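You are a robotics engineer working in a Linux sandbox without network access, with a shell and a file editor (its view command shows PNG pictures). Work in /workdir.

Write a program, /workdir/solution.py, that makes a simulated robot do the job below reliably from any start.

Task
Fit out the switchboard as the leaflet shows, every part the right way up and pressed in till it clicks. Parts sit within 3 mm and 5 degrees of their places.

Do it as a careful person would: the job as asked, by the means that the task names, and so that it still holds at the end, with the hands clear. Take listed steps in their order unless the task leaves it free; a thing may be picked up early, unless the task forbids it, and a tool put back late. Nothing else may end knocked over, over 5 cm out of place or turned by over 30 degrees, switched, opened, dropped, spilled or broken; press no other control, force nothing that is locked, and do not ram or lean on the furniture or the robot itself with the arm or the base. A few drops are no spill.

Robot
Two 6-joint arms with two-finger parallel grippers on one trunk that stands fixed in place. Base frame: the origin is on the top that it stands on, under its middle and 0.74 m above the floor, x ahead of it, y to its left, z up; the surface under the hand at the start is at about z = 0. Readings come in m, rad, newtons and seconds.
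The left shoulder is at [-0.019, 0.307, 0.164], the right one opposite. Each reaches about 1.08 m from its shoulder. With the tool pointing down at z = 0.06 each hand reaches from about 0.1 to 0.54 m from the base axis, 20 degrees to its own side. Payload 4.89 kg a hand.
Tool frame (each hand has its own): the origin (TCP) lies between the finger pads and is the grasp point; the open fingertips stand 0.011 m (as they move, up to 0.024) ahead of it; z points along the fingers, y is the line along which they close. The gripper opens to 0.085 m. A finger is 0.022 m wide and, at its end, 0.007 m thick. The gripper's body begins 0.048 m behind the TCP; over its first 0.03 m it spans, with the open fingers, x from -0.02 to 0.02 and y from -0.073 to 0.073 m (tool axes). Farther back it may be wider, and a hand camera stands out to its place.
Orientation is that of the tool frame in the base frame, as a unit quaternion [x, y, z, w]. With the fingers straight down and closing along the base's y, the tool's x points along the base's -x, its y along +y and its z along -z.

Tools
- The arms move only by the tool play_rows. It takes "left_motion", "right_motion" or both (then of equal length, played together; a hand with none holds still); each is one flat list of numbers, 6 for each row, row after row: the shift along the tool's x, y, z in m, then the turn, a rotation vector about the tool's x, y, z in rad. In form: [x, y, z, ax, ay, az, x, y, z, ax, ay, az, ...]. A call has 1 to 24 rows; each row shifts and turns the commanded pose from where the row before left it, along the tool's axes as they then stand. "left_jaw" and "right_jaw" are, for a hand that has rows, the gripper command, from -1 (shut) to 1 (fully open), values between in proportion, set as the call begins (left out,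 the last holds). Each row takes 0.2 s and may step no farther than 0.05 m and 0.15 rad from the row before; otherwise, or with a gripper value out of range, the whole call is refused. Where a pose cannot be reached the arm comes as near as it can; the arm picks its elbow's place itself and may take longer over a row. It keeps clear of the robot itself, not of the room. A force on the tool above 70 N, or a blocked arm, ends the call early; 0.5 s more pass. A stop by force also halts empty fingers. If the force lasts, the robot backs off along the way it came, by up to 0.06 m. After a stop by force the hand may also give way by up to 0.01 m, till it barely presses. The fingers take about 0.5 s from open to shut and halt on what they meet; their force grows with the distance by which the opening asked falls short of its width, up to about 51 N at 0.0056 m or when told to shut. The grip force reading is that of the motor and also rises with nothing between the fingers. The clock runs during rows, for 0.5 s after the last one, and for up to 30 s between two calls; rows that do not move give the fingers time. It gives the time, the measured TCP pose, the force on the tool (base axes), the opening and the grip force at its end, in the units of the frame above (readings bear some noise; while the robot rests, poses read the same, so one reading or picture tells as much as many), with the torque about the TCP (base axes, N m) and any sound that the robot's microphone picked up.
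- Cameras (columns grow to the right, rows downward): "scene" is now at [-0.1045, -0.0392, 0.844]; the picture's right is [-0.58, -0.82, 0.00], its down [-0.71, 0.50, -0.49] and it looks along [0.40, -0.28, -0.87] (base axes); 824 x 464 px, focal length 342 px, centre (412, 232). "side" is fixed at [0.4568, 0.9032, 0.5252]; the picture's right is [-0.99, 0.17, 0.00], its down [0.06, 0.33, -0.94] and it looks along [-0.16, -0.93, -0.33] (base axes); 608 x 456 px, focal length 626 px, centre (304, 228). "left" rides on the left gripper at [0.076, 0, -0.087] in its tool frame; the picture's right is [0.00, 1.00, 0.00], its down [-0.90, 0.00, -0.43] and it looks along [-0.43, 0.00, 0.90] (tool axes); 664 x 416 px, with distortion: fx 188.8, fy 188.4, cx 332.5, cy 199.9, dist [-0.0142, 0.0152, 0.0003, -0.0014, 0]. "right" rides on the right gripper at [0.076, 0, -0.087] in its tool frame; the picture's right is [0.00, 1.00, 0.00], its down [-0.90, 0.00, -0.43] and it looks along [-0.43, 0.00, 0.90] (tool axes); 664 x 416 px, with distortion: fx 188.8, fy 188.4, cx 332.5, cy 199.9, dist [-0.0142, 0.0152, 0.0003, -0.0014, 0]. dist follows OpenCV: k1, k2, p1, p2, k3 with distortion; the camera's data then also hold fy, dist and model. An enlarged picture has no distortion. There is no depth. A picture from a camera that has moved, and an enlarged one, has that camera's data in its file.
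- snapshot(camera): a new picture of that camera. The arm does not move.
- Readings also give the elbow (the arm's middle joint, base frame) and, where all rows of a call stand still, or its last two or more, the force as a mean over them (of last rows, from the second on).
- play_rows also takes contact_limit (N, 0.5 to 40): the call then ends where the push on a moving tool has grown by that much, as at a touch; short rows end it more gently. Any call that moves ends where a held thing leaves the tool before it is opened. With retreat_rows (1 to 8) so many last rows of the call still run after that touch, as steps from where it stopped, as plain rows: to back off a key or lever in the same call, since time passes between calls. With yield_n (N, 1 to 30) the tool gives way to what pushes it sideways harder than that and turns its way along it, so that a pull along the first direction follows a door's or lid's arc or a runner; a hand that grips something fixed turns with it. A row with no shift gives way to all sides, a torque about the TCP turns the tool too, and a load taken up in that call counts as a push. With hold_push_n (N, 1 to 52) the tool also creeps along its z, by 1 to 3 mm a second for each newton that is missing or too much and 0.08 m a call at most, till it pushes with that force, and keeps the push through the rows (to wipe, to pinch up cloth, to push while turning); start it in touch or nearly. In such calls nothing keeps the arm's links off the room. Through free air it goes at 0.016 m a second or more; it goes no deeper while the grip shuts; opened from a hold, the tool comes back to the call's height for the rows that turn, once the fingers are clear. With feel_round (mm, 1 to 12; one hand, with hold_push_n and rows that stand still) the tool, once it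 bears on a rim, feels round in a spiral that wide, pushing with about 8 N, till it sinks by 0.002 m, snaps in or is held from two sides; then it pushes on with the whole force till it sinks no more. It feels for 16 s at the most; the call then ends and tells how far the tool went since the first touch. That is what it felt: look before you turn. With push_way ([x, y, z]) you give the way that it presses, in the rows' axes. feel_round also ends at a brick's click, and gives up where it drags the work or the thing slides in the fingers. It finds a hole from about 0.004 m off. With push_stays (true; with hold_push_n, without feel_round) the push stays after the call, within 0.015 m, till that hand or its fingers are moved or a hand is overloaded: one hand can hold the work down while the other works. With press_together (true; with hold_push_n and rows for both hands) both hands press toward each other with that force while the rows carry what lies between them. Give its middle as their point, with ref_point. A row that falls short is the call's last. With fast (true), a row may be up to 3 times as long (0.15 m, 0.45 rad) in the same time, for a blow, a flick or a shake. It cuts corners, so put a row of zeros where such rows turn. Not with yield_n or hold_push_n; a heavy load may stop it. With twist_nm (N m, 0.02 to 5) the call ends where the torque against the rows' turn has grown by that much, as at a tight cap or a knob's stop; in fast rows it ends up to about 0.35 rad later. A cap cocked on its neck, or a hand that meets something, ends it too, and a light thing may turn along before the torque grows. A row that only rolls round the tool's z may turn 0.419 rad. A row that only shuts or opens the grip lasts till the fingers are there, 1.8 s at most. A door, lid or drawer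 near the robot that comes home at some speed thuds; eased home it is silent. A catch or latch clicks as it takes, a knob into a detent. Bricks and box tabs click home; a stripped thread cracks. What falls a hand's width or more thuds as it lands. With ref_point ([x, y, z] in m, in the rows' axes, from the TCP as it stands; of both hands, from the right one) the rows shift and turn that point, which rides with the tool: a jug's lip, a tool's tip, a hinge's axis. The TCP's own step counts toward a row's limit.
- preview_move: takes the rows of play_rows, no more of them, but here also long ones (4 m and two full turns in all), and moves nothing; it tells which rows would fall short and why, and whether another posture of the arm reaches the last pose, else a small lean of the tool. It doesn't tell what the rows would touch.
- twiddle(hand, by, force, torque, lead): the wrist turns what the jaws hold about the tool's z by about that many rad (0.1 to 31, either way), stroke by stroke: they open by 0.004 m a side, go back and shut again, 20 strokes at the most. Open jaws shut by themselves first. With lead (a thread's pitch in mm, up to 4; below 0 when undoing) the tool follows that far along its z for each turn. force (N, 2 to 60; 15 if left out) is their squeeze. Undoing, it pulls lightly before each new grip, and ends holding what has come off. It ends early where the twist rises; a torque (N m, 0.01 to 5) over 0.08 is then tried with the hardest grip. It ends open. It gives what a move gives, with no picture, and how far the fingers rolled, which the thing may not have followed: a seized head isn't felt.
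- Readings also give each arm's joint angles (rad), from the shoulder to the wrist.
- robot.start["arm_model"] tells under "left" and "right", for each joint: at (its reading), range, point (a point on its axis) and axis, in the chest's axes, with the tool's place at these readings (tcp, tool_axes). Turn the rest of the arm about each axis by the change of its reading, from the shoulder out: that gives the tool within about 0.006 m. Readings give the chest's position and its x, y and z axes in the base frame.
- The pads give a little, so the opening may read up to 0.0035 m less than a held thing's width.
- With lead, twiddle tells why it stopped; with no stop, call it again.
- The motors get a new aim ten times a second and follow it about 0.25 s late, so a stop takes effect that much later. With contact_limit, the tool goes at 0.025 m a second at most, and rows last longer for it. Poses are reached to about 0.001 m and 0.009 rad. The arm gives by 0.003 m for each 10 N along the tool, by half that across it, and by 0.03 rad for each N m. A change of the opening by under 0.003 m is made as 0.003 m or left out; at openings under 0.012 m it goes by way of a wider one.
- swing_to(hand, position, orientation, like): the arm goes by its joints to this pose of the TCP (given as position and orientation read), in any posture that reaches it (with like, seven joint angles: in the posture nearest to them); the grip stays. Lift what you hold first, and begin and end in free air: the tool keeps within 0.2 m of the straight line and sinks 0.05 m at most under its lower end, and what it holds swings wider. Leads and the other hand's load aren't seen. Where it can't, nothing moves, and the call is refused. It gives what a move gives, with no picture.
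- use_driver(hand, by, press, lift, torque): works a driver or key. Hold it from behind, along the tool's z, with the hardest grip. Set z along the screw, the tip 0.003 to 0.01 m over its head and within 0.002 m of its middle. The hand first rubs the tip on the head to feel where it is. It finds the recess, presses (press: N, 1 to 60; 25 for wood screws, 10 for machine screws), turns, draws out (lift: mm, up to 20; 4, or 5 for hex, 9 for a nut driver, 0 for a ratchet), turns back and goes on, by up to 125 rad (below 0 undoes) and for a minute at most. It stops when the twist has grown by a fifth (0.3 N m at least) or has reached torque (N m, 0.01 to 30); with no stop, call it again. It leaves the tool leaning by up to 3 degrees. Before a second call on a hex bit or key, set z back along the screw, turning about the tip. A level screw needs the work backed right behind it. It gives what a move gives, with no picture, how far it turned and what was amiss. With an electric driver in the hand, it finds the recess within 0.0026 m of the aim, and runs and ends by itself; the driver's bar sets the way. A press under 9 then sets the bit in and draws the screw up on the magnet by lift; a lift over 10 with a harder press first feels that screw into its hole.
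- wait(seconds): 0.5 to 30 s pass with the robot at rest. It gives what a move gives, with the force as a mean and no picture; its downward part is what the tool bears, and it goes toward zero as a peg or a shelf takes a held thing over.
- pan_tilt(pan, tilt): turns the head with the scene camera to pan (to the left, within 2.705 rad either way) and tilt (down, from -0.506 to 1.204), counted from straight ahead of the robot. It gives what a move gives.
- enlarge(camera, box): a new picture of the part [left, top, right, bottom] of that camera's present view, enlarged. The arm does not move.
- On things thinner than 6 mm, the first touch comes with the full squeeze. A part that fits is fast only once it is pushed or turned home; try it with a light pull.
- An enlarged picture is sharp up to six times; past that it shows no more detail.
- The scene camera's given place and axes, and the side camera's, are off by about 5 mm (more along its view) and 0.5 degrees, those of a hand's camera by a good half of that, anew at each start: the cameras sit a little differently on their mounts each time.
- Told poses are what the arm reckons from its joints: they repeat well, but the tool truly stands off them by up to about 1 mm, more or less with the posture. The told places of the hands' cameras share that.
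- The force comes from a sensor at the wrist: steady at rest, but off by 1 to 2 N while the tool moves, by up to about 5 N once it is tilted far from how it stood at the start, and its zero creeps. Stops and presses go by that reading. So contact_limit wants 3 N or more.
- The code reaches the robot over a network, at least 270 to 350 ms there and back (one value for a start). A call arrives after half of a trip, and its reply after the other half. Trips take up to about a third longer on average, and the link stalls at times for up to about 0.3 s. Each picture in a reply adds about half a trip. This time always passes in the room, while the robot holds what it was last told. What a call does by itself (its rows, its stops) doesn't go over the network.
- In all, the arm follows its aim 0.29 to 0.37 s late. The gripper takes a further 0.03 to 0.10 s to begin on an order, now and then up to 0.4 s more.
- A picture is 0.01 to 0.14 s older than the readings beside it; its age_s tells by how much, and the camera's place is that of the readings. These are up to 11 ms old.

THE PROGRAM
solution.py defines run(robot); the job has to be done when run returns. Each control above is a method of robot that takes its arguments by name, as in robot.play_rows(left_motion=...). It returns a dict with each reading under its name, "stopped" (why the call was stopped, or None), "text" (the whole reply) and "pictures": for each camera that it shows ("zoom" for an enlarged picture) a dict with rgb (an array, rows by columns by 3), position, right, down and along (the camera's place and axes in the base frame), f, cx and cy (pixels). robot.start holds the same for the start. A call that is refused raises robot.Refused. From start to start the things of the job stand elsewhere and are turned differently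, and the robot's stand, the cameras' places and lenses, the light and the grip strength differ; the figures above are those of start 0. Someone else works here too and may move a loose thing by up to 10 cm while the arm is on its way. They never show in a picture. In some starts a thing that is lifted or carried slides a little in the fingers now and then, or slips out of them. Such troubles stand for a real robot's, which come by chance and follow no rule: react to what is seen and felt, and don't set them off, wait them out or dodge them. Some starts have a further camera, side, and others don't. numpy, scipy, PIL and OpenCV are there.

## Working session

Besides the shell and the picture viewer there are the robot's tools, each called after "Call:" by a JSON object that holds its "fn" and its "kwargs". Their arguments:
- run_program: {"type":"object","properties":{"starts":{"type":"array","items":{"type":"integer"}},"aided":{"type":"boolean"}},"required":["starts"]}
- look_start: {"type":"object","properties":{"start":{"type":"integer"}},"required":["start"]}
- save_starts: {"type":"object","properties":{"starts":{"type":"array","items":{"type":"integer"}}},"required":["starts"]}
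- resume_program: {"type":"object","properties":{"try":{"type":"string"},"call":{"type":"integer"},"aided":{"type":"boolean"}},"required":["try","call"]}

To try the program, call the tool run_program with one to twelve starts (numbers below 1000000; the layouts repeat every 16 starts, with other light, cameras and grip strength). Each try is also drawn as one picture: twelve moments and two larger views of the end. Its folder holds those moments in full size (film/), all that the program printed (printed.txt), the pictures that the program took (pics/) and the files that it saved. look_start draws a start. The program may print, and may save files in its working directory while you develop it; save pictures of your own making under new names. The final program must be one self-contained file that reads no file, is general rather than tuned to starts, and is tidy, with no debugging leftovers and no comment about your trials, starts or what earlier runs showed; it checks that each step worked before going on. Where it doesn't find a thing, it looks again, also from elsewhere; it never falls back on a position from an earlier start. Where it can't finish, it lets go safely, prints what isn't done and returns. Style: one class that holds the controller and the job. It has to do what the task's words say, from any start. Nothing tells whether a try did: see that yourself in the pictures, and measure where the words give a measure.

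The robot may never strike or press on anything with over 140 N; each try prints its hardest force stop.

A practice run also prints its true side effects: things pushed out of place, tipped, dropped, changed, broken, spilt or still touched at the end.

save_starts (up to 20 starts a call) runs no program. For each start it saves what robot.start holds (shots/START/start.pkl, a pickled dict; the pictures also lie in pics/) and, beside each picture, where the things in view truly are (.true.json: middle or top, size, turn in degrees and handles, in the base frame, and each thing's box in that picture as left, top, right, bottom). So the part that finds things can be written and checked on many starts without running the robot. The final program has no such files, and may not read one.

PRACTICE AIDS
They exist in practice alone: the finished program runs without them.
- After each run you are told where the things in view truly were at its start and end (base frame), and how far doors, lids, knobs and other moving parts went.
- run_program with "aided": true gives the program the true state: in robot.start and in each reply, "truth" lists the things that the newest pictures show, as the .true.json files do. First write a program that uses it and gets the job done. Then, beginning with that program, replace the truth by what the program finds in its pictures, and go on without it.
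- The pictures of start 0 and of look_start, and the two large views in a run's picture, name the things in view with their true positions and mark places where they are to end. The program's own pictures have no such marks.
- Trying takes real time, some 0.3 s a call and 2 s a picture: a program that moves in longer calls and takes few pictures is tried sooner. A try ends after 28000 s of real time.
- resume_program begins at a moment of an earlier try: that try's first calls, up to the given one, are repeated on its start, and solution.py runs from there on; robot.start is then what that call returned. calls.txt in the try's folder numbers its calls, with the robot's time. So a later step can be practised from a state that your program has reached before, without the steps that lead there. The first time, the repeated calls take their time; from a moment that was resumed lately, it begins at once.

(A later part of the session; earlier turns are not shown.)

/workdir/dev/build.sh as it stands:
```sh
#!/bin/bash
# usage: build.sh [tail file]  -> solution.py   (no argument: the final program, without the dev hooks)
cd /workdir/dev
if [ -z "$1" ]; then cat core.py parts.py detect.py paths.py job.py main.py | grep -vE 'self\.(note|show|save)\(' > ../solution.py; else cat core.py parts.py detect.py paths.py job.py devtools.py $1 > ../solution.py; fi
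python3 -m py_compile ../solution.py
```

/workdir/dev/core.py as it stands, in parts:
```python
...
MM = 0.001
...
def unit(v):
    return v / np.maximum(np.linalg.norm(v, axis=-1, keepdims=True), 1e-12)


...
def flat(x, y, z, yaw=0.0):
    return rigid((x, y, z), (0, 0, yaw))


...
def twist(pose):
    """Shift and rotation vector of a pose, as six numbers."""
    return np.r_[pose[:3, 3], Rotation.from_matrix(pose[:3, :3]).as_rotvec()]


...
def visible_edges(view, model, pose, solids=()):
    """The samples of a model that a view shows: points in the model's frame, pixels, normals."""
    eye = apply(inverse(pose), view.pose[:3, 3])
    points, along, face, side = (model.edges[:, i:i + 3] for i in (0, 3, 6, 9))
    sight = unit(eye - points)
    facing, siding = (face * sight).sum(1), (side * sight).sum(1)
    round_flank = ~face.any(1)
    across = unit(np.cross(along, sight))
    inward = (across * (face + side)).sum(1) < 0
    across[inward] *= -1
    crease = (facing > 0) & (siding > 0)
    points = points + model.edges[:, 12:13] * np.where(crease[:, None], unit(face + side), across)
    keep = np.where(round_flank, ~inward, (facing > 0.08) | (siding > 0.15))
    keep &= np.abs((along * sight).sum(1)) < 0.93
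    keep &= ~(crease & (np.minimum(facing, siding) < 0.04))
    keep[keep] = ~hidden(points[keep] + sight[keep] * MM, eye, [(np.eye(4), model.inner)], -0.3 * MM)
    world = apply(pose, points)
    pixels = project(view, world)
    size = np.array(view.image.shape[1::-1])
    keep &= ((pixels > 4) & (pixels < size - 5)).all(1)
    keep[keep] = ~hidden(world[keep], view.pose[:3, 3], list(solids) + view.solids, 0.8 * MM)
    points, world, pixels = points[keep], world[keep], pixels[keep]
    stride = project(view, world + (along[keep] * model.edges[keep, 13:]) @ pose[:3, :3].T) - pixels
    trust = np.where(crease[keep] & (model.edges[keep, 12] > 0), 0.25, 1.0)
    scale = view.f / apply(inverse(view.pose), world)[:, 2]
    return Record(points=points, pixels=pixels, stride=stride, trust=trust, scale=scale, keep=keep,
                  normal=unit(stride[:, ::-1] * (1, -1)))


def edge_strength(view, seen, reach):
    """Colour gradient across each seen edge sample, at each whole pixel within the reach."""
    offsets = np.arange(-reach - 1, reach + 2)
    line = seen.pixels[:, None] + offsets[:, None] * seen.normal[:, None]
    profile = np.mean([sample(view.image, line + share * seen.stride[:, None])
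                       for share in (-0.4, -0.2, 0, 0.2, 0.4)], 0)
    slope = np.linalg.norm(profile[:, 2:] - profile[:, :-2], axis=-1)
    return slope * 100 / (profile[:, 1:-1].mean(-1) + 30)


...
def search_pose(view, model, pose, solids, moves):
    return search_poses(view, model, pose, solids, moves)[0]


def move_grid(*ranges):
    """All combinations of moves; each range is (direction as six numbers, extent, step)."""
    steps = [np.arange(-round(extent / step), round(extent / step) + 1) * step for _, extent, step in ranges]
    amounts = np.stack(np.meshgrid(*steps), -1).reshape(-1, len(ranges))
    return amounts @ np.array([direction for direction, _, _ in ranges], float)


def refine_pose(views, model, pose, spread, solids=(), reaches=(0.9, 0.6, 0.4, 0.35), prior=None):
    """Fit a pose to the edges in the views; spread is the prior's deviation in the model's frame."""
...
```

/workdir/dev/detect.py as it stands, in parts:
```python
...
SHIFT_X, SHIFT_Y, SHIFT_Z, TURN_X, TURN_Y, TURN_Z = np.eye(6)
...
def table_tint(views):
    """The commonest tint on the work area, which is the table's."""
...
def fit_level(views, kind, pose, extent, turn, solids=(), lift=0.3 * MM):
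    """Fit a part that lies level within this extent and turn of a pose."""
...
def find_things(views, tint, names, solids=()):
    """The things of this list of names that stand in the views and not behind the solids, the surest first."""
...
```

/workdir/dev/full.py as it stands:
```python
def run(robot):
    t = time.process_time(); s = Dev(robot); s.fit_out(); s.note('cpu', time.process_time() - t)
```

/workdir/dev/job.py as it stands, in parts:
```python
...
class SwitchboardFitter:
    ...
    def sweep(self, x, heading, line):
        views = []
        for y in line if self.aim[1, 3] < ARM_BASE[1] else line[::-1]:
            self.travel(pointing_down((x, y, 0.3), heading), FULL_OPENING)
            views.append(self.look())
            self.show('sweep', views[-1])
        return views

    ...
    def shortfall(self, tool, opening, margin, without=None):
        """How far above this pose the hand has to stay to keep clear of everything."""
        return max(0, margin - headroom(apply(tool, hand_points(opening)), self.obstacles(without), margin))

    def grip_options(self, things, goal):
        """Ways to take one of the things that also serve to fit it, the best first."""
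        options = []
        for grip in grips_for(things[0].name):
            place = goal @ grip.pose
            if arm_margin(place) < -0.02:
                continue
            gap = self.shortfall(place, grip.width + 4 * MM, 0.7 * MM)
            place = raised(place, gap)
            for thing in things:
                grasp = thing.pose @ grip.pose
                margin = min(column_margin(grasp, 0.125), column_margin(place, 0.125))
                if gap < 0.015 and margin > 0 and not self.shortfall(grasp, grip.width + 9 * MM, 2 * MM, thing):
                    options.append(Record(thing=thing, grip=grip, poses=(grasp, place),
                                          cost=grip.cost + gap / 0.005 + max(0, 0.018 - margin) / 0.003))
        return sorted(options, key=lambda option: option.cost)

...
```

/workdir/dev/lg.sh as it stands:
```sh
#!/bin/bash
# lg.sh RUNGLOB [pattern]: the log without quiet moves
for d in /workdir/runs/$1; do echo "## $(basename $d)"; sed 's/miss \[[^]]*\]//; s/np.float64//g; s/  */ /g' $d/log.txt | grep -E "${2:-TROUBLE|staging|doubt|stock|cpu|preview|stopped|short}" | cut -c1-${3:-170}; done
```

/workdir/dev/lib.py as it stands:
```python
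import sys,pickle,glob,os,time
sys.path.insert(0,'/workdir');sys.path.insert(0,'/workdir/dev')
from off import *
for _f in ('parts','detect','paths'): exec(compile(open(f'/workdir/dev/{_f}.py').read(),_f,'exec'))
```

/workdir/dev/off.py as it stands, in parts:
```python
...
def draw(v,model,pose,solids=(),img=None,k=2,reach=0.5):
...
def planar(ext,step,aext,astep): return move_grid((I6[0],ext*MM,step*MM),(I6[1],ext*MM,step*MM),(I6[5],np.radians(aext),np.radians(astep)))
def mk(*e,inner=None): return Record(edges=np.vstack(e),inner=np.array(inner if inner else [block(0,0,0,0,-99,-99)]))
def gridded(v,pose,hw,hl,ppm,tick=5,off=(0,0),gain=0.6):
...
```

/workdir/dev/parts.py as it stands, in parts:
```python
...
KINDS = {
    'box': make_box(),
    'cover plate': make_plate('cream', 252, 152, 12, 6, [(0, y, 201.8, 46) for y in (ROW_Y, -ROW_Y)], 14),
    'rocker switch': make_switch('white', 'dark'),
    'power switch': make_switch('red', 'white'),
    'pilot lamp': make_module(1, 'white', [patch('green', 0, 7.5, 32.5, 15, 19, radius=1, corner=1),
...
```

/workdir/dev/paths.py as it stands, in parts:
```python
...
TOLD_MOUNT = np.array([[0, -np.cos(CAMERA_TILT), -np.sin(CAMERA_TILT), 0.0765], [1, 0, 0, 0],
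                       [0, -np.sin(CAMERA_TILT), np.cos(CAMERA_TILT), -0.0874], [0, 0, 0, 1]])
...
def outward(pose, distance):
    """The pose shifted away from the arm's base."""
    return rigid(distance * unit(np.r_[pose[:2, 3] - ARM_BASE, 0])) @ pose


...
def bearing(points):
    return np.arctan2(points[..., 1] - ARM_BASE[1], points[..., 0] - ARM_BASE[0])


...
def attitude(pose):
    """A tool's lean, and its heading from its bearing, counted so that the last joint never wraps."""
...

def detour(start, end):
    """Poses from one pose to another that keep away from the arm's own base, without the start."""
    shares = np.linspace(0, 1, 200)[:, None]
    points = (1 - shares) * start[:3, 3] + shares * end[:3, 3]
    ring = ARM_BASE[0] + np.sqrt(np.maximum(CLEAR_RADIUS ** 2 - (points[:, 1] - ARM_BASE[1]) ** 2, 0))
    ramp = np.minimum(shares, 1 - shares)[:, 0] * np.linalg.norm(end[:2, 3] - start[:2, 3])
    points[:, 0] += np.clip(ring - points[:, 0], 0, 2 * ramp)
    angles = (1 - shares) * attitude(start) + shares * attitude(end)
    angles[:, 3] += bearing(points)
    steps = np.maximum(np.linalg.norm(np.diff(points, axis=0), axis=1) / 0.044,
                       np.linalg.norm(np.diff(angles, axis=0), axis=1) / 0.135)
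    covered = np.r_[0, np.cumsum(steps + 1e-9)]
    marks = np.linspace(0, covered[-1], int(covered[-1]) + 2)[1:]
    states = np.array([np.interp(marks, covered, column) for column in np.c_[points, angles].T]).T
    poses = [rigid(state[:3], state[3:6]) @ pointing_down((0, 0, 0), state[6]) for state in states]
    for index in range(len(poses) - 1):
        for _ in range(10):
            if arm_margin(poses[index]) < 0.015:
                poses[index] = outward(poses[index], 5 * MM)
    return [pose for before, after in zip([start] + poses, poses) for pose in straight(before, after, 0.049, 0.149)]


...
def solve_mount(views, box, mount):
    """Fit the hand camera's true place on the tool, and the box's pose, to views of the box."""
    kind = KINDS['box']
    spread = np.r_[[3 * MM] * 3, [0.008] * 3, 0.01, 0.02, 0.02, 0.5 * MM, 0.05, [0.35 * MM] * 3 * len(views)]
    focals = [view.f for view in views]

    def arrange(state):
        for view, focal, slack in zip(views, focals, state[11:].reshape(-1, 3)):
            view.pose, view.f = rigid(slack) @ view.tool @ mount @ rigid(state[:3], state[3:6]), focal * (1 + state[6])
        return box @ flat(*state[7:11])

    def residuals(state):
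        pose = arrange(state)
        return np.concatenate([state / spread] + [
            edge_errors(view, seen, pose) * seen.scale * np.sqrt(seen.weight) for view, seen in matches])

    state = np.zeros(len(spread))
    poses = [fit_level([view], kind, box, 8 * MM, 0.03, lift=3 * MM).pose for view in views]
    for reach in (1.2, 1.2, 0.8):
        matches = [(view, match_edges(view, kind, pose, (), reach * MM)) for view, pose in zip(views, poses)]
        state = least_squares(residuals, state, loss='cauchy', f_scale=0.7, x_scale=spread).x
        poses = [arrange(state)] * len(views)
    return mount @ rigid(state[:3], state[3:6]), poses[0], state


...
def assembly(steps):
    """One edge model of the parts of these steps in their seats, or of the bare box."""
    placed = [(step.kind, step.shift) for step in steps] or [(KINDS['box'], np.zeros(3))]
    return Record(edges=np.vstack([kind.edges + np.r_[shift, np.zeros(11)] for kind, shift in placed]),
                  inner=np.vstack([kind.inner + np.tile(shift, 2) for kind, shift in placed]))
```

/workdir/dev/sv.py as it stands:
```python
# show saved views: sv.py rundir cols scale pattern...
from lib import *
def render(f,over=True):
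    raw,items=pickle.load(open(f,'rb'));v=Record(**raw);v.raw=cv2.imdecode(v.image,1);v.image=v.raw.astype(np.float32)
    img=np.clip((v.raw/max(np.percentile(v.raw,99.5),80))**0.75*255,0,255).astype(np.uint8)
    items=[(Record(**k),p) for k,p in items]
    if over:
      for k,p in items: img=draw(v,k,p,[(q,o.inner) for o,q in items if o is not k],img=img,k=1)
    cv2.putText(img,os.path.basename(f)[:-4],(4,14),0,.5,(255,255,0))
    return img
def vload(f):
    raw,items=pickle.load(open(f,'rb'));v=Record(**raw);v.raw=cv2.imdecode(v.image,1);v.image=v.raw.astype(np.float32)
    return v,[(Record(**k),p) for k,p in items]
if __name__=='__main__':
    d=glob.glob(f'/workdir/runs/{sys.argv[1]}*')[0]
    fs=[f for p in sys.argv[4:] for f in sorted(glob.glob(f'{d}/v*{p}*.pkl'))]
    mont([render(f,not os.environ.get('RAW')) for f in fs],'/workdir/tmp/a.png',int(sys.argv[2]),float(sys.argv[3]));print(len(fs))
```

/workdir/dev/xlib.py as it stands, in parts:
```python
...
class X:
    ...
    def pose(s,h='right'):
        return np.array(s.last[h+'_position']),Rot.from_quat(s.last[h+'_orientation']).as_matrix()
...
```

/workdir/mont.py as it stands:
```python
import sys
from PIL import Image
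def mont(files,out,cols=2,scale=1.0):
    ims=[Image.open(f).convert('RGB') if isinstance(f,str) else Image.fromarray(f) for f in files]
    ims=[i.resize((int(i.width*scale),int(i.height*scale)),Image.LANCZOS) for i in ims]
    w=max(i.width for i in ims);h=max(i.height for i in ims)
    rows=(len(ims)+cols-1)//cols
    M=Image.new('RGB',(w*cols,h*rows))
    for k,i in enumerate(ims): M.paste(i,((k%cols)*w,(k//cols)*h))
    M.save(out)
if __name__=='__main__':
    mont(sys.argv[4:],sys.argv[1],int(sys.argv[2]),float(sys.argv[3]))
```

Call:
{"fn": "run_program", "kwargs": {"starts": [2,0,1,4]}}

```text
start 2: the program ran to its end; ended at 234 s after 143 calls; force stops 0; side effects: none; picture: runs/023_start2/film.png
truly, at the start (base frame, m): grid frame middle [0.359, -0.117, 0.007], turned -82.0 degrees; pilot lamp module middle [0.089, -0.541, 0.016], turned -80.0 degrees; rocker switch module middle [0.2, -0.177, 0.017], turned -95.0 degrees; rocker switch module middle [0.15, -0.672, 0.017], turned -97.0 degrees; rocker switch module middle [0.225, -0.137, 0.017], turned -87.0 degrees; bell push module middle [0.142, -0.089, 0.017], turned -127.0 degrees; fan regulator module middle [0.165, 0.07, 0.02], turned -115.0 degrees; dimmer module middle [0.296, 0.058, 0.02], turned -104.0 degrees; power switch module middle [0.162, -0.745, 0.017], turned -63.0 degrees; socket module middle [0.172, -0.898, 0.015], turned -66.0 degrees; rocker switch module middle [0.212, -0.608, 0.017], turned -53.0 degrees; rocker switch module middle [0.208, -0.055, 0.017], turned -58.0 degrees; charging port module middle [0.137, -0.23, 0.015], turned -66.0 degrees; power switch module middle [0.214, -0.686, 0.017], turned -85.0 degrees; socket module middle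 [0.295, -0.876, 0.015], turned -105.0 degrees; cover plate middle [0.37, -0.667, 0.006], turned -82.0 degrees
truly, at the end (base frame, m): grid frame middle [0.358, -0.117, 0.007], turned -82.0 degrees; pilot lamp module middle [0.089, -0.541, 0.016], turned -80.0 degrees; rocker switch module middle [0.2, -0.177, 0.017], turned -95.0 degrees; rocker switch module middle [0.15, -0.672, 0.017], turned -97.0 degrees; rocker switch module middle [0.225, -0.137, 0.017], turned -87.0 degrees; bell push module middle [0.142, -0.089, 0.017], turned -127.0 degrees; fan regulator module middle [0.165, 0.07, 0.02], turned -115.0 degrees; dimmer module middle [0.296, 0.058, 0.02], turned -104.0 degrees; power switch module middle [0.162, -0.745, 0.017], turned -63.0 degrees; socket module middle [0.172, -0.898, 0.015], turned -66.0 degrees; rocker switch module middle [0.212, -0.608, 0.017], turned -53.0 degrees; rocker switch module middle [0.208, -0.055, 0.017], turned -58.0 degrees; charging port module middle [0.137, -0.23, 0.015], turned -66.0 degrees; power switch module middle [0.214, -0.686, 0.017], turned -85.0 degrees; socket module middle [0.295, -0.876, 0.015], turned -105.0 degrees; cover plate middle [0.37, -0.667, 0.006], turned -82.0 degrees
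grid frame: the hand fell short.
grid frame: the hand fell short.
grid frame: the hand fell short.
grid frame: the hand fell short.
grid frame: the hand fell short.
grid frame: the hand fell short.
grid frame: the hand fell short.
grid frame: the hand fell short.
grid frame: the hand fell short.
grid frame: the hand fell short.
Giving up: the grid frame would not go in.
Not fitted: grid frame, pilot lamp, rocker switch, rocker switch, rocker switch, bell push, fan regulator, dimmer, power switch, white socket, rocker switch, rocker switch, charging port, power switch, grey socket, cover plate, blue knob, orange knob, phone adaptor, night light

start 0: the program ran to its end; ended at 220 s after 143 calls; force stops 0; side effects: none; picture: runs/023_start0/film.png
truly, at the start (base frame, m): grid frame middle [0.339, -0.131, 0.007], turned -87.0 degrees; pilot lamp module middle [0.121, -0.626, 0.016], turned -66.0 degrees; rocker switch module middle [0.213, -0.243, 0.017], turned -90.0 degrees; rocker switch module middle [0.221, -0.738, 0.017], turned -107.0 degrees; rocker switch module middle [0.141, -0.127, 0.017], turned -95.0 degrees; bell push module middle [0.139, -0.085, 0.017], turned -80.0 degrees; fan regulator module middle [0.121, -0.007, 0.02], turned -86.0 degrees; dimmer module middle [0.167, 0.064, 0.02], turned -90.0 degrees; power switch module middle [0.202, -0.82, 0.017], turned -76.0 degrees; socket module middle [0.141, -0.744, 0.015], turned -120.0 degrees; rocker switch module middle [0.197, -0.628, 0.017], turned -63.0 degrees; rocker switch module middle [0.205, -0.089, 0.017], turned -114.0 degrees; charging port module middle [0.138, -0.194, 0.015], turned -74.0 degrees; power switch module middle [0.188, -0.684, 0.017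], turned -95.0 degrees; socket module middle [0.283, -0.899, 0.015], turned -123.0 degrees; cover plate middle [0.344, -0.688, 0.006], turned -91.0 degrees
truly, at the end (base frame, m): grid frame middle [0.341, -0.13, 0.007], turned -88.0 degrees; pilot lamp module middle [0.121, -0.626, 0.016], turned -66.0 degrees; rocker switch module middle [0.213, -0.243, 0.017], turned -90.0 degrees; rocker switch module middle [0.221, -0.738, 0.017], turned -107.0 degrees; rocker switch module middle [0.141, -0.127, 0.017], turned -95.0 degrees; bell push module middle [0.139, -0.085, 0.017], turned -80.0 degrees; fan regulator module middle [0.121, -0.007, 0.02], turned -86.0 degrees; dimmer module middle [0.167, 0.064, 0.02], turned -90.0 degrees; power switch module middle [0.202, -0.82, 0.017], turned -76.0 degrees; socket module middle [0.141, -0.744, 0.015], turned -120.0 degrees; rocker switch module middle [0.197, -0.628, 0.017], turned -63.0 degrees; rocker switch module middle [0.205, -0.089, 0.017], turned -114.0 degrees; charging port module middle [0.138, -0.194, 0.015], turned -74.0 degrees; power switch module middle [0.188, -0.684, 0.017], turned -95.0 degrees; socket module middle [0.283, -0.899, 0.015], turned -123.0 degrees; cover plate middle [0.344, -0.688, 0.006], turned -91.0 degrees
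grid frame: the hand fell short.
grid frame: the hand fell short.
grid frame: the hand fell short.
grid frame: the hand fell short.
grid frame: the hand fell short.
grid frame: the hand fell short.
grid frame: the hand fell short.
grid frame: the hand fell short.
grid frame: the hand fell short.
grid frame: the hand fell short.
Giving up: the grid frame would not go in.
Not fitted: grid frame, pilot lamp, rocker switch, rocker switch, rocker switch, bell push, fan regulator, dimmer, power switch, white socket, rocker switch, rocker switch, charging port, power switch, grey socket, cover plate, blue knob, orange knob, phone adaptor, night light

start 1: the program ran to its end; ended at 239 s after 147 calls; force stops 0; side effects: none; picture: runs/023_start1/film.png
truly, at the start (base frame, m): grid frame middle [0.328, -0.124, 0.007], turned -93.0 degrees; pilot lamp module middle [0.11, -0.586, 0.016], turned -99.0 degrees; rocker switch module middle [0.205, -0.233, 0.017], turned -103.0 degrees; rocker switch module middle [0.114, -0.695, 0.017], turned -97.0 degrees; rocker switch module middle [0.12, -0.11, 0.017], turned -115.0 degrees; bell push module middle [0.141, -0.03, 0.017], turned -90.0 degrees; fan regulator module middle [0.091, 0.028, 0.02], turned -86.0 degrees; dimmer module middle [0.229, 0.058, 0.02], turned -87.0 degrees; power switch module middle [0.293, -0.838, 0.017], turned -74.0 degrees; socket module middle [0.085, -0.806, 0.015], turned -123.0 degrees; rocker switch module middle [0.175, -0.585, 0.017], turned -76.0 degrees; rocker switch module middle [0.196, -0.143, 0.017], turned -81.0 degrees; charging port module middle [0.134, -0.209, 0.015], turned -60.0 degrees; power switch module middle [0.183, -0.693, 0.017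], turned -88.0 degrees; socket module middle [0.197, -0.859, 0.015], turned -113.0 degrees; cover plate middle [0.346, -0.672, 0.006], turned -89.0 degrees
truly, at the end (base frame, m): grid frame middle [0.333, -0.116, 0.007], turned -92.0 degrees; pilot lamp module middle [0.11, -0.586, 0.016], turned -99.0 degrees; rocker switch module middle [0.205, -0.233, 0.017], turned -103.0 degrees; rocker switch module middle [0.114, -0.695, 0.017], turned -97.0 degrees; rocker switch module middle [0.12, -0.11, 0.017], turned -115.0 degrees; bell push module middle [0.141, -0.03, 0.017], turned -90.0 degrees; fan regulator module middle [0.091, 0.028, 0.02], turned -86.0 degrees; dimmer module middle [0.229, 0.058, 0.02], turned -87.0 degrees; power switch module middle [0.293, -0.838, 0.017], turned -74.0 degrees; socket module middle [0.085, -0.806, 0.015], turned -123.0 degrees; rocker switch module middle [0.175, -0.585, 0.017], turned -76.0 degrees; rocker switch module middle [0.196, -0.143, 0.017], turned -81.0 degrees; charging port module middle [0.134, -0.209, 0.015], turned -60.0 degrees; power switch module middle [0.183, -0.693, 0.017], turned -88.0 degrees; socket module middle [0.197, -0.859, 0.015], turned -113.0 degrees; cover plate middle [0.346, -0.672, 0.006], turned -89.0 degrees
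grid frame: the hand fell short.
grid frame: the hand fell short.
grid frame: the hand fell short.
grid frame: the hand fell short.
grid frame: the hand fell short.
grid frame: the hand fell short.
grid frame: the hand fell short.
grid frame: the hand fell short.
grid frame: the hand fell short.
grid frame: the hand fell short.
Giving up: the grid frame would not go in.
Not fitted: grid frame, pilot lamp, rocker switch, rocker switch, rocker switch, bell push, fan regulator, dimmer, power switch, white socket, rocker switch, rocker switch, charging port, power switch, grey socket, cover plate, blue knob, orange knob, phone adaptor, night light

start 4: the program ran to its end; ended at 701 s after 229 calls; force stops 0; side effects: none; picture: runs/023_start4/film.png
truly, at the start (base frame, m): grid frame middle [0.334, -0.214, 0.007], turned -85.0 degrees; pilot lamp module middle [0.093, -0.681, 0.016], turned -98.0 degrees; rocker switch module middle [0.205, -0.283, 0.017], turned -75.0 degrees; rocker switch module middle [0.131, -0.775, 0.017], turned -102.0 degrees; rocker switch module middle [0.151, -0.212, 0.017], turned -112.0 degrees; bell push module middle [0.114, -0.125, 0.017], turned -52.0 degrees; fan regulator module middle [0.134, -0.023, 0.02], turned -108.0 degrees; dimmer module middle [0.242, -0.019, 0.02], turned -57.0 degrees; power switch module middle [0.229, -0.832, 0.017], turned -98.0 degrees; socket module middle [0.076, -0.856, 0.015], turned -84.0 degrees; rocker switch module middle [0.167, -0.672, 0.017], turned -56.0 degrees; rocker switch module middle [0.212, -0.14, 0.017], turned -110.0 degrees; charging port module middle [0.116, -0.292, 0.015], turned -85.0 degrees; power switch module middle [0.258, -0.759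, 0.017], turned -102.0 degrees; socket module middle [0.279, -0.889, 0.015], turned -100.0 degrees; cover plate middle [0.423, -0.781, 0.006], turned -86.0 degrees
truly, at the end (base frame, m): grid frame middle [0.334, -0.214, 0.007], turned -85.0 degrees; pilot lamp module middle [0.093, -0.681, 0.016], turned -98.0 degrees; rocker switch module middle [0.205, -0.283, 0.017], turned -75.0 degrees; rocker switch module middle [0.131, -0.775, 0.017], turned -102.0 degrees; rocker switch module middle [0.151, -0.212, 0.017], turned -112.0 degrees; bell push module middle [0.114, -0.125, 0.017], turned -52.0 degrees; fan regulator module middle [0.134, -0.023, 0.02], turned -108.0 degrees; dimmer module middle [0.242, -0.019, 0.02], turned -57.0 degrees; power switch module middle [0.229, -0.832, 0.017], turned -98.0 degrees; socket module middle [0.076, -0.856, 0.015], turned -84.0 degrees; rocker switch module middle [0.167, -0.672, 0.017], turned -56.0 degrees; rocker switch module middle [0.212, -0.14, 0.017], turned -110.0 degrees; charging port module middle [0.116, -0.292, 0.015], turned -85.0 degrees; power switch module middle [0.258, -0.759, 0.017], turned -102.0 degrees; socket module middle [0.279, -0.889, 0.015], turned -100.0 degrees; cover plate middle [0.423, -0.781, 0.006], turned -86.0 degrees
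grid frame: it is nowhere to be seen.
grid frame: it no longer lies where it was seen.
grid frame: it is nowhere to be seen.
grid frame: it is nowhere to be seen.
grid frame: it is nowhere to be seen.
grid frame: it is nowhere to be seen.
grid frame: it is nowhere to be seen.
grid frame: it is nowhere to be seen.
grid frame: it is nowhere to be seen.
grid frame: it no longer lies where it was seen.
Giving up: the grid frame would not go in.
Not fitted: grid frame, pilot lamp, rocker switch, rocker switch, rocker switch, bell push, fan regulator, dimmer, power switch, white socket, rocker switch, rocker switch, charging port, power switch, grey socket, cover plate, blue knob, orange knob, phone adaptor, night light
```

```bash
cd /workdir; cut -c1-230 runs/023_start2/log.txt | grep -v found | sed -n 9,36p; dev/lg.sh '023*' 'mount|stock|cpu' 330 | awk '!s[$0]++' | head -24; grep -E 'found|pick' runs/023_start4/log.txt | head -22 | cut -c1-120
```

```text
[17 34] play 13 {} miss [ 0.07  0.08  0.9  -1.41  4.24  1.41] F [0.6, -0.2, -0.4] open 0.0851 
[18 34] mount [ 0.68 -0.38 -1.28 -7.77  0.09  1.69  6.08  2.74  0.81  0.06 -1.89] [-0.11 -0.07  0.06  0.09  0.07 -0.07 -0.14  0.01 -0.16  0.3  -0.1   0.15 -0.    0.09 -0.02] box [  272.54  -399.5      0.16     0.       0.   -1568.
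[18 34] stock 20 of 20
[18 34] == 0 grid frame
[21 56] play 24 {'right_jaw': -0.22658823529411765} miss [-0.31 -0.59 -0.02 -0.27  5.65 -0.38] F [0.3, -0.6, -0.2] open 0.0333 
[22 59] play 13 {'right_jaw': -0.22658823529411765} miss [ 0.59 -0.06  0.02 -1.85 -2.14 -2.38] F [1.3, 0.3, 0.3] open 0.0333 
[23 59] pick grid frame (90, 0, 25) [ 1.17  0.16  0.48 -0.    0.   -0.03] 0.85 0.38
[24 63] play 2 {'contact_limit': 8} miss [-0.29 -0.42  0.    0.14 -1.99 -0.41] F [0.8, 0.3, -0.1] open 0.0333 
[25 64] play 1 {'right_jaw': -1.0} miss [-0.18 -0.51  0.   -0.01  0.   -0.41] F [-0.1, 0.2, 2.5] open 0.0236 
[26 66] play 2 {} miss [ 0.49 -0.91 -0.4  -0.01  0.   -0.41] F [-0.1, 0.8, -1.1] open 0.0236 
[27 66] held [ 0.07  0.64  0.08 -2.25  1.4  -0.75] 0.87 334
[28 67] play 1 {} miss [ 0.36 -0.39  0.14 -0.01  0.   -0.41] F [0.0, 0.0, -1.6] open 0.0236 
[29 69] play 2 {} miss [ 0.04  0.3   0.09 -2.6  -2.25 -4.69] F [0.6, -0.2, -1.9] open 0.0236 
[30 69] held [ 0.09  0.6   0.05 -1.85  1.24  0.15] 0.91 334
[31 70] play 1 {} miss [ 0.69 -0.6   0.11 -0.76 -1.84 -5.59] F [0.7, -0.5, -1.5] open 0.0236 
[32 77] play 5 {'contact_limit': 6} miss [  1.14 -62.68   0.13  -8.77   0.14   4.4 ] F [-0.2, 0.1, -1.2] open 0.0236 
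[32 77] TROUBLE the hand fell short
[33 79] play 1 {} miss [0. 0. 0. 0. 0. 0.] F [-0.2, 0.1, -1.0] open 0.0236 
[34 80] play 1 {} miss [-0.2  -0.2  -0.29  0.    0.    0.  ] F [0.3, 0.1, -1.1] open 0.0236 
[34 80] == 0 grid frame
[35 81] play 1 {} miss [ 0.1   0.   -0.19  0.    0.    0.  ] F [0.7, 0.1, -0.8] open 0.0236 
[36 82] play 1 {} miss [-0.51 -1.44  0.21  5.23 -1.84  4.42] F [0.1, 0.0, -0.6] open 0.0236 
[37 82] held [ 0.13  0.59  0.09 -4.84  1.83  1.65] 0.86 334
[38 84] play 1 {} miss [ 0.27 -0.72 -0.16  3.81 -2.84  2.92] F [0.2, 0.0, -0.9] open 0.0236 
[39 86] play 2 {'contact_limit': 6} miss [  0.32 -63.27  -0.27   3.81  -2.84   2.92] F [0.2, 0.1, -1.0] open 0.0236 
[39 86] TROUBLE the hand fell short
[40 87] play 1 {} miss [0. 0. 0. 0. 0. 0.] F [0.2, 0.0, -0.8] open 0.0236 
[41 88] play 1 {} miss [-0.5   0.2   0.27 -0.   -2.    0.  ] F [-0.1, 0.1, -2.2] open 0.0236 
## 023_start0
[18 34] mount [ 3.61 -1.45 1.84 0.06 -0.1 0.73 2.15 4.3 3.25 0.11 -0.94] [-0.03 1.07 -0.04 0.08 0.01 -0.09 -0.07 -0.01 0.04 0.08 -1.14 3.94 -1.18 -0. 4.42] box [ 273.03 -397.32 0.44 -0. 0. -1572.75]
[18 34] stock 20 of 20
[143 220] cpu 17.87
## 023_start1
[18 34] mount [ 1.72 1.31 0.21 4.05 -6.78 -2.35 -0.02 -0.45 -0.76 0.09 -1.32] [ 0.07 0.15 -0.03 -0.04 -0.09 -0.04 -0.03 -0.07 0.03 0.23 0.08 0.43 -0.21 -1.46 -0.35] box [ 272.78 -399.87 -0.11 0. -0. -1570.49]
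[147 239] cpu 18.21
## 023_start2
[18 34] mount [ 0.68 -0.38 -1.28 -7.77 0.09 1.69 6.08 2.74 0.81 0.06 -1.89] [-0.11 -0.07 0.06 0.09 0.07 -0.07 -0.14 0.01 -0.16 0.3 -0.1 0.15 -0. 0.09 -0.02] box [ 272.54 -399.5 0.16 0. 0. -1568.23]
[143 234] cpu 17.4
## 023_start4
[18 33] mount [ -1.02 1.34 13.89 20.92 -0.51 3.08 -58.04 1.83 -1.37 -0.03 -0.88] [-0.05 -9.71 -9.18 0.04 0. -9.57 0.03 4.53 2.86 -0.04 3.38 -0.01 4.1 -0.02 4.01] box [ 271.03 -501.04 -0.13 0. 0. -1570.25]
[18 33] stock 19 of 20
[28 60] stock 19 of 20
[36 87] stock 19 of 20
[49 132] stock 20 of 20
[66 168] stock 19 of 20
[74 193] stock 19 of 20
[87 234] stock 19 of 20
[95 261] stock 19 of 20
[108 302] stock 19 of 20
[116 328] stock 19 of 20
[129 369] stock 19 of 20
[137 395] stock 19 of 20
[18 33] found power switch [ 254.87 -751.61    0.08] -101 0.66
[18 33] found rocker switch [ 131.96 -774.46   -0.01] -102 0.65
[18 33] found rocker switch [ 205.52 -276.9    -0.02] -74 0.63
[18 33] found white socket [  79.57 -853.42   -0.18] -83 0.63
[18 33] found rocker switch [ 152.59 -207.91   -0.03] -111 0.6
[18 33] found pilot lamp [  86.53 -672.14    0.06] -98 0.6
[18 33] found rocker switch [ 161.64 -662.39    0.03] -56 0.58
[18 33] found bell push [ 116.52 -123.16   -0.1 ] -52 0.57
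[18 33] found power switch [ 228.35 -829.59   -0.01] -99 0.57
[18 33] found rocker switch [ 211.8  -137.45   -0.02] -110 0.55
[18 33] found grey socket [ 277.09 -884.46   -0.06] -100 0.55
[18 33] found blue knob [458.12 -33.63  -0.02] -90 0.5
[18 33] found charging port [ 120.4  -285.26   -0.06] -83 0.48
[18 33] found cover plate [ 417.54 -776.19   -0.54] -86 0.45
[18 33] found dimmer [241.12 -13.76  -0.1 ] -58 0.44
[18 33] found phone adaptor [ 387.19 -449.11   21.62] -90 0.44
[18 33] found orange knob [ 347.95 -937.62    0.  ] -90 0.43
[18 33] found fan regulator [136.19 -18.69  -0.09] -107 0.34
[18 33] found night light [ 387.16 -532.34   21.62] -91 0.31
[28 60] found pilot lamp [  97.31 -676.62   -0.08] -97 0.65
[28 60] found rocker switch [ 152.9  -208.18   -0.04] -111 0.65
[28 60] found rocker switch [ 132.28 -774.45   -0.01] -102 0.65
```

```bash
cd /workdir/dev && python3 - <<'E'
from sv import *
fs=sorted(glob.glob('../runs/023_start4/*box.pkl'))+sorted(glob.glob('../runs/023_start0/*box.pkl'))[2:]
mont([render(f) for f in fs],'../tmp/a.png',4,0.62)
E
```

```text
(no output)
```

View /workdir/tmp/a.png

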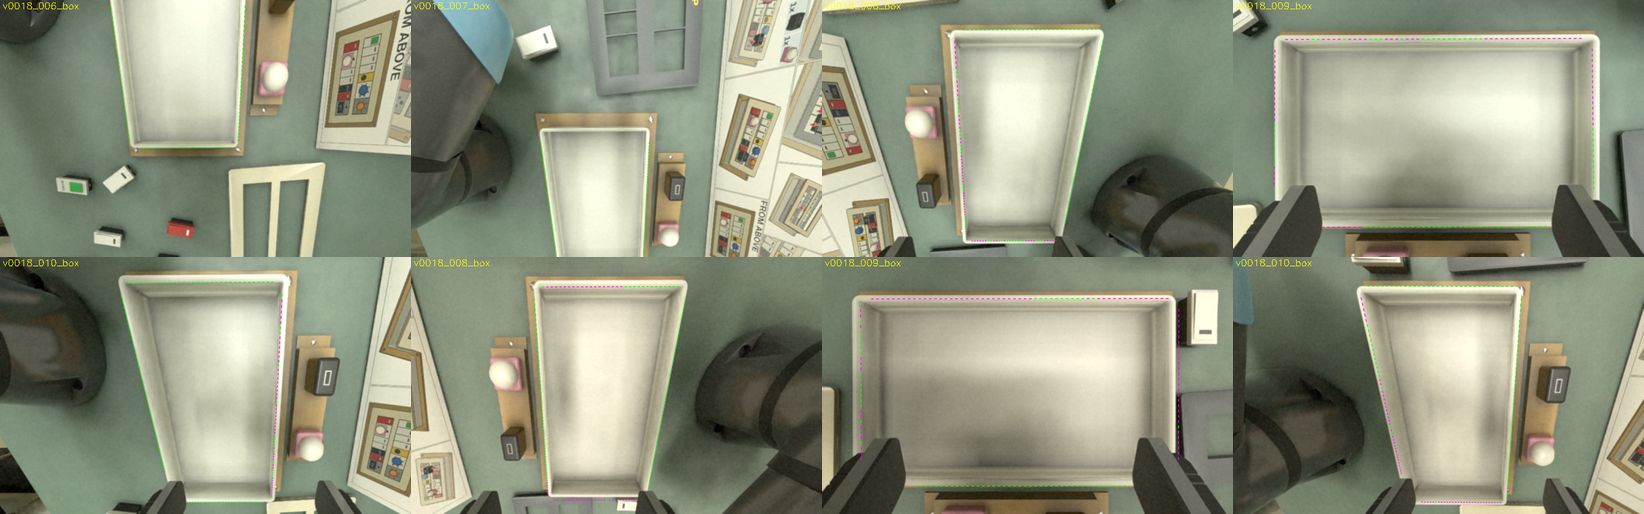

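```bash
cd /workdir/dev && python3 - <<'E'
s=open('core.py').read()
s=s.replace('''    across[inward] *= -1
''','''    across[inward] *= -1
    along = np.where(inward[:, None], -along, along)
''')
s=s.replace('''trust=trust, scale=scale, keep=keep,
                  normal=unit(stride[:, ::-1] * (1, -1)))''','''trust=trust, scale=scale, keep=keep,
                  normal=unit(stride[:, ::-1] * (-1, 1)), pale=model.family == 'box')''')
s=s.replace('''    """Colour gradient across each seen edge sample, at each whole pixel within the reach."""''','''    """Colour gradient across each seen edge sample, at each whole pixel within the reach.
    Of a pale model's edges, only those count that darken outward."""''')
s=s.replace('''    slope = np.linalg.norm(profile[:, 2:] - profile[:, :-2], axis=-1)
''','''    rise = profile[:, 2:] - profile[:, :-2]
    slope = np.linalg.norm(rise, axis=-1) * (rise.sum(-1) < 0 if seen.pale else 1)
''')
s=s.replace("points in the model's frame, pixels, normals.","points in the model's frame, pixels, outward normals.")
open('core.py','w').write(s)
s=open('paths.py').read()
s=s.replace('''    return Record(edges=np.vstack([kind.edges + np.r_[shift''','''    return Record(family=placed[0][0].family,
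                  edges=np.vstack([kind.edges + np.r_[shift''')
s=s.replace('''    poses = [fit_level([view], kind, box, 8 * MM, 0.03, lift=3 * MM).pose for view in views]
    for reach in (1.2, 1.2, 0.8):''','''    moves = move_grid((SHIFT_X, 9 * MM, 0.75 * MM), (SHIFT_Y, 9 * MM, 0.75 * MM), (SHIFT_Z, 6 * MM, 1.5 * MM),
                      (TURN_Z, 0.024, 0.008))
    poses = [search_pose(view, kind, box, (), moves) for view in views]
    for reach in (1.5, 2.5, 1.2, 0.8):''')
open('paths.py','w').write(s)
s=open('off.py').read()
s=s.replace("def mk(*e,inner=None): return Record(edges","def mk(*e,inner=None): return Record(family='',edges")
open('off.py','w').write(s)
E
cat > c2.py <<'E'
from sv import *
import re
ims=[]
for d in sorted(glob.glob('../runs/'+sys.argv[1])):
    line=[l for l in open(d+'/log.txt') if 'mount' in l][0];st=[float(x) for x in line.split('[')[2].split(']')[0].split()]
    vs=[vload(f)[0] for f in sorted(glob.glob(d+'/*box.pkl'))];sw=[vload(f)[0] for f in sorted(glob.glob(d+'/*sweep.pkl'))[:5]]
    for v in vs: v.f/=1+st[6]/1e3;v.pose=v.tool@TOLD_MOUNT
    b=find_things(sw,table_tint(sw),['box'])[0];box=b.pose@flat(0,0,0,np.pi*(b.pose[0,1]<0))
    t=time.time();M,B,state=solve_mount(vs,box,TOLD_MOUNT)
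    print(d[-7:],round(b.merit,2),state[:11]*1e3,'slack',np.abs(state[11:]).max().round(5)*1e3,twist(B)[[0,1,2,5]]*1e3,[round(float(refine_pose([v],KINDS['box'],B,[1e-5]*6).support),2) for v in vs],round(time.time()-t,1))
    ims+=[draw(v,KINDS['box'],B,k=1) for v in vs[-4:]]
mont(ims[-8:],'../tmp/a.png',4,.6)
E
python3 c2.py '023*'
```

```text
_start0 0.43 [ 3.19 -0.21  1.43 -2.08  1.39  0.72  7.42  2.31  3.4   0.   -0.6 ] slack 0.45 [  273.18  -400.27     0.27 -1573.05] [0.99, 0.63, 0.99, 1.0, 0.9] 0.5
_start1 0.58 [ 1.36  0.21 -1.38  0.3  -5.9  -0.74  4.7  -0.24 -0.76  0.07 -2.34] slack 0.34 [  272.78  -400.09    -0.12 -1571.52] [0.99, 0.76, 0.99, 1.0, 0.97] 0.5
_start2 0.59 [ 0.61 -0.41 -1.33 -7.91  0.3   1.96  6.14  2.74  0.81  0.07 -2.07] slack 0.3 [  272.54  -399.51     0.16 -1568.41] [0.99, 0.74, 0.99, 1.0, 0.91] 0.5
_start4 0.4 [ 0.94 -1.66  2.85 -4.18 -0.47  2.5   8.1   0.78  0.54  0.05 -1.56] slack 0.74 [  272.84  -499.97     0.05 -1570.77] [1.0, 1.0, 0.99, 1.0, 0.99] 0.6
```

```bash
cd /workdir/dev && python3 - <<'E'
s=open('paths.py').read()
s=s.replace('''def detour(start, end):''','''def winding(start, end):
    """How far the hand turns about the vertical between two poses."""
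    return abs(attitude(end)[3] + bearing(end[:3, 3]) - attitude(start)[3] - bearing(start[:3, 3]))


def detour(start, end):''')
open('paths.py','w').write(s)
s=open('job.py').read()
s=s.replace('''                if gap < 0.015 and margin > 0 and not self.shortfall(grasp, grip.width + 9 * MM, 2 * MM, thing):
                    options.append(Record(thing=thing, grip=grip, poses=(grasp, place),
                                          cost=grip.cost + gap / 0.005 + max(0, 0.018 - margin) / 0.003))''','''                turn = winding(grasp, place)
                if gap > 0.015 or margin < 0 or turn > np.pi and KINDS[thing.name].family == 'plate':
                    continue
                if not self.shortfall(grasp, grip.width + 9 * MM, 2 * MM, thing):
                    cost = grip.cost + gap / 0.005 + max(0, 0.018 - margin) / 0.003 + turn / 4
                    options.append(Record(thing=thing, grip=grip, poses=(grasp, place), cost=cost))''')
open('job.py','w').write(s)
E
./build.sh full.py
```

```text
(no output)
```

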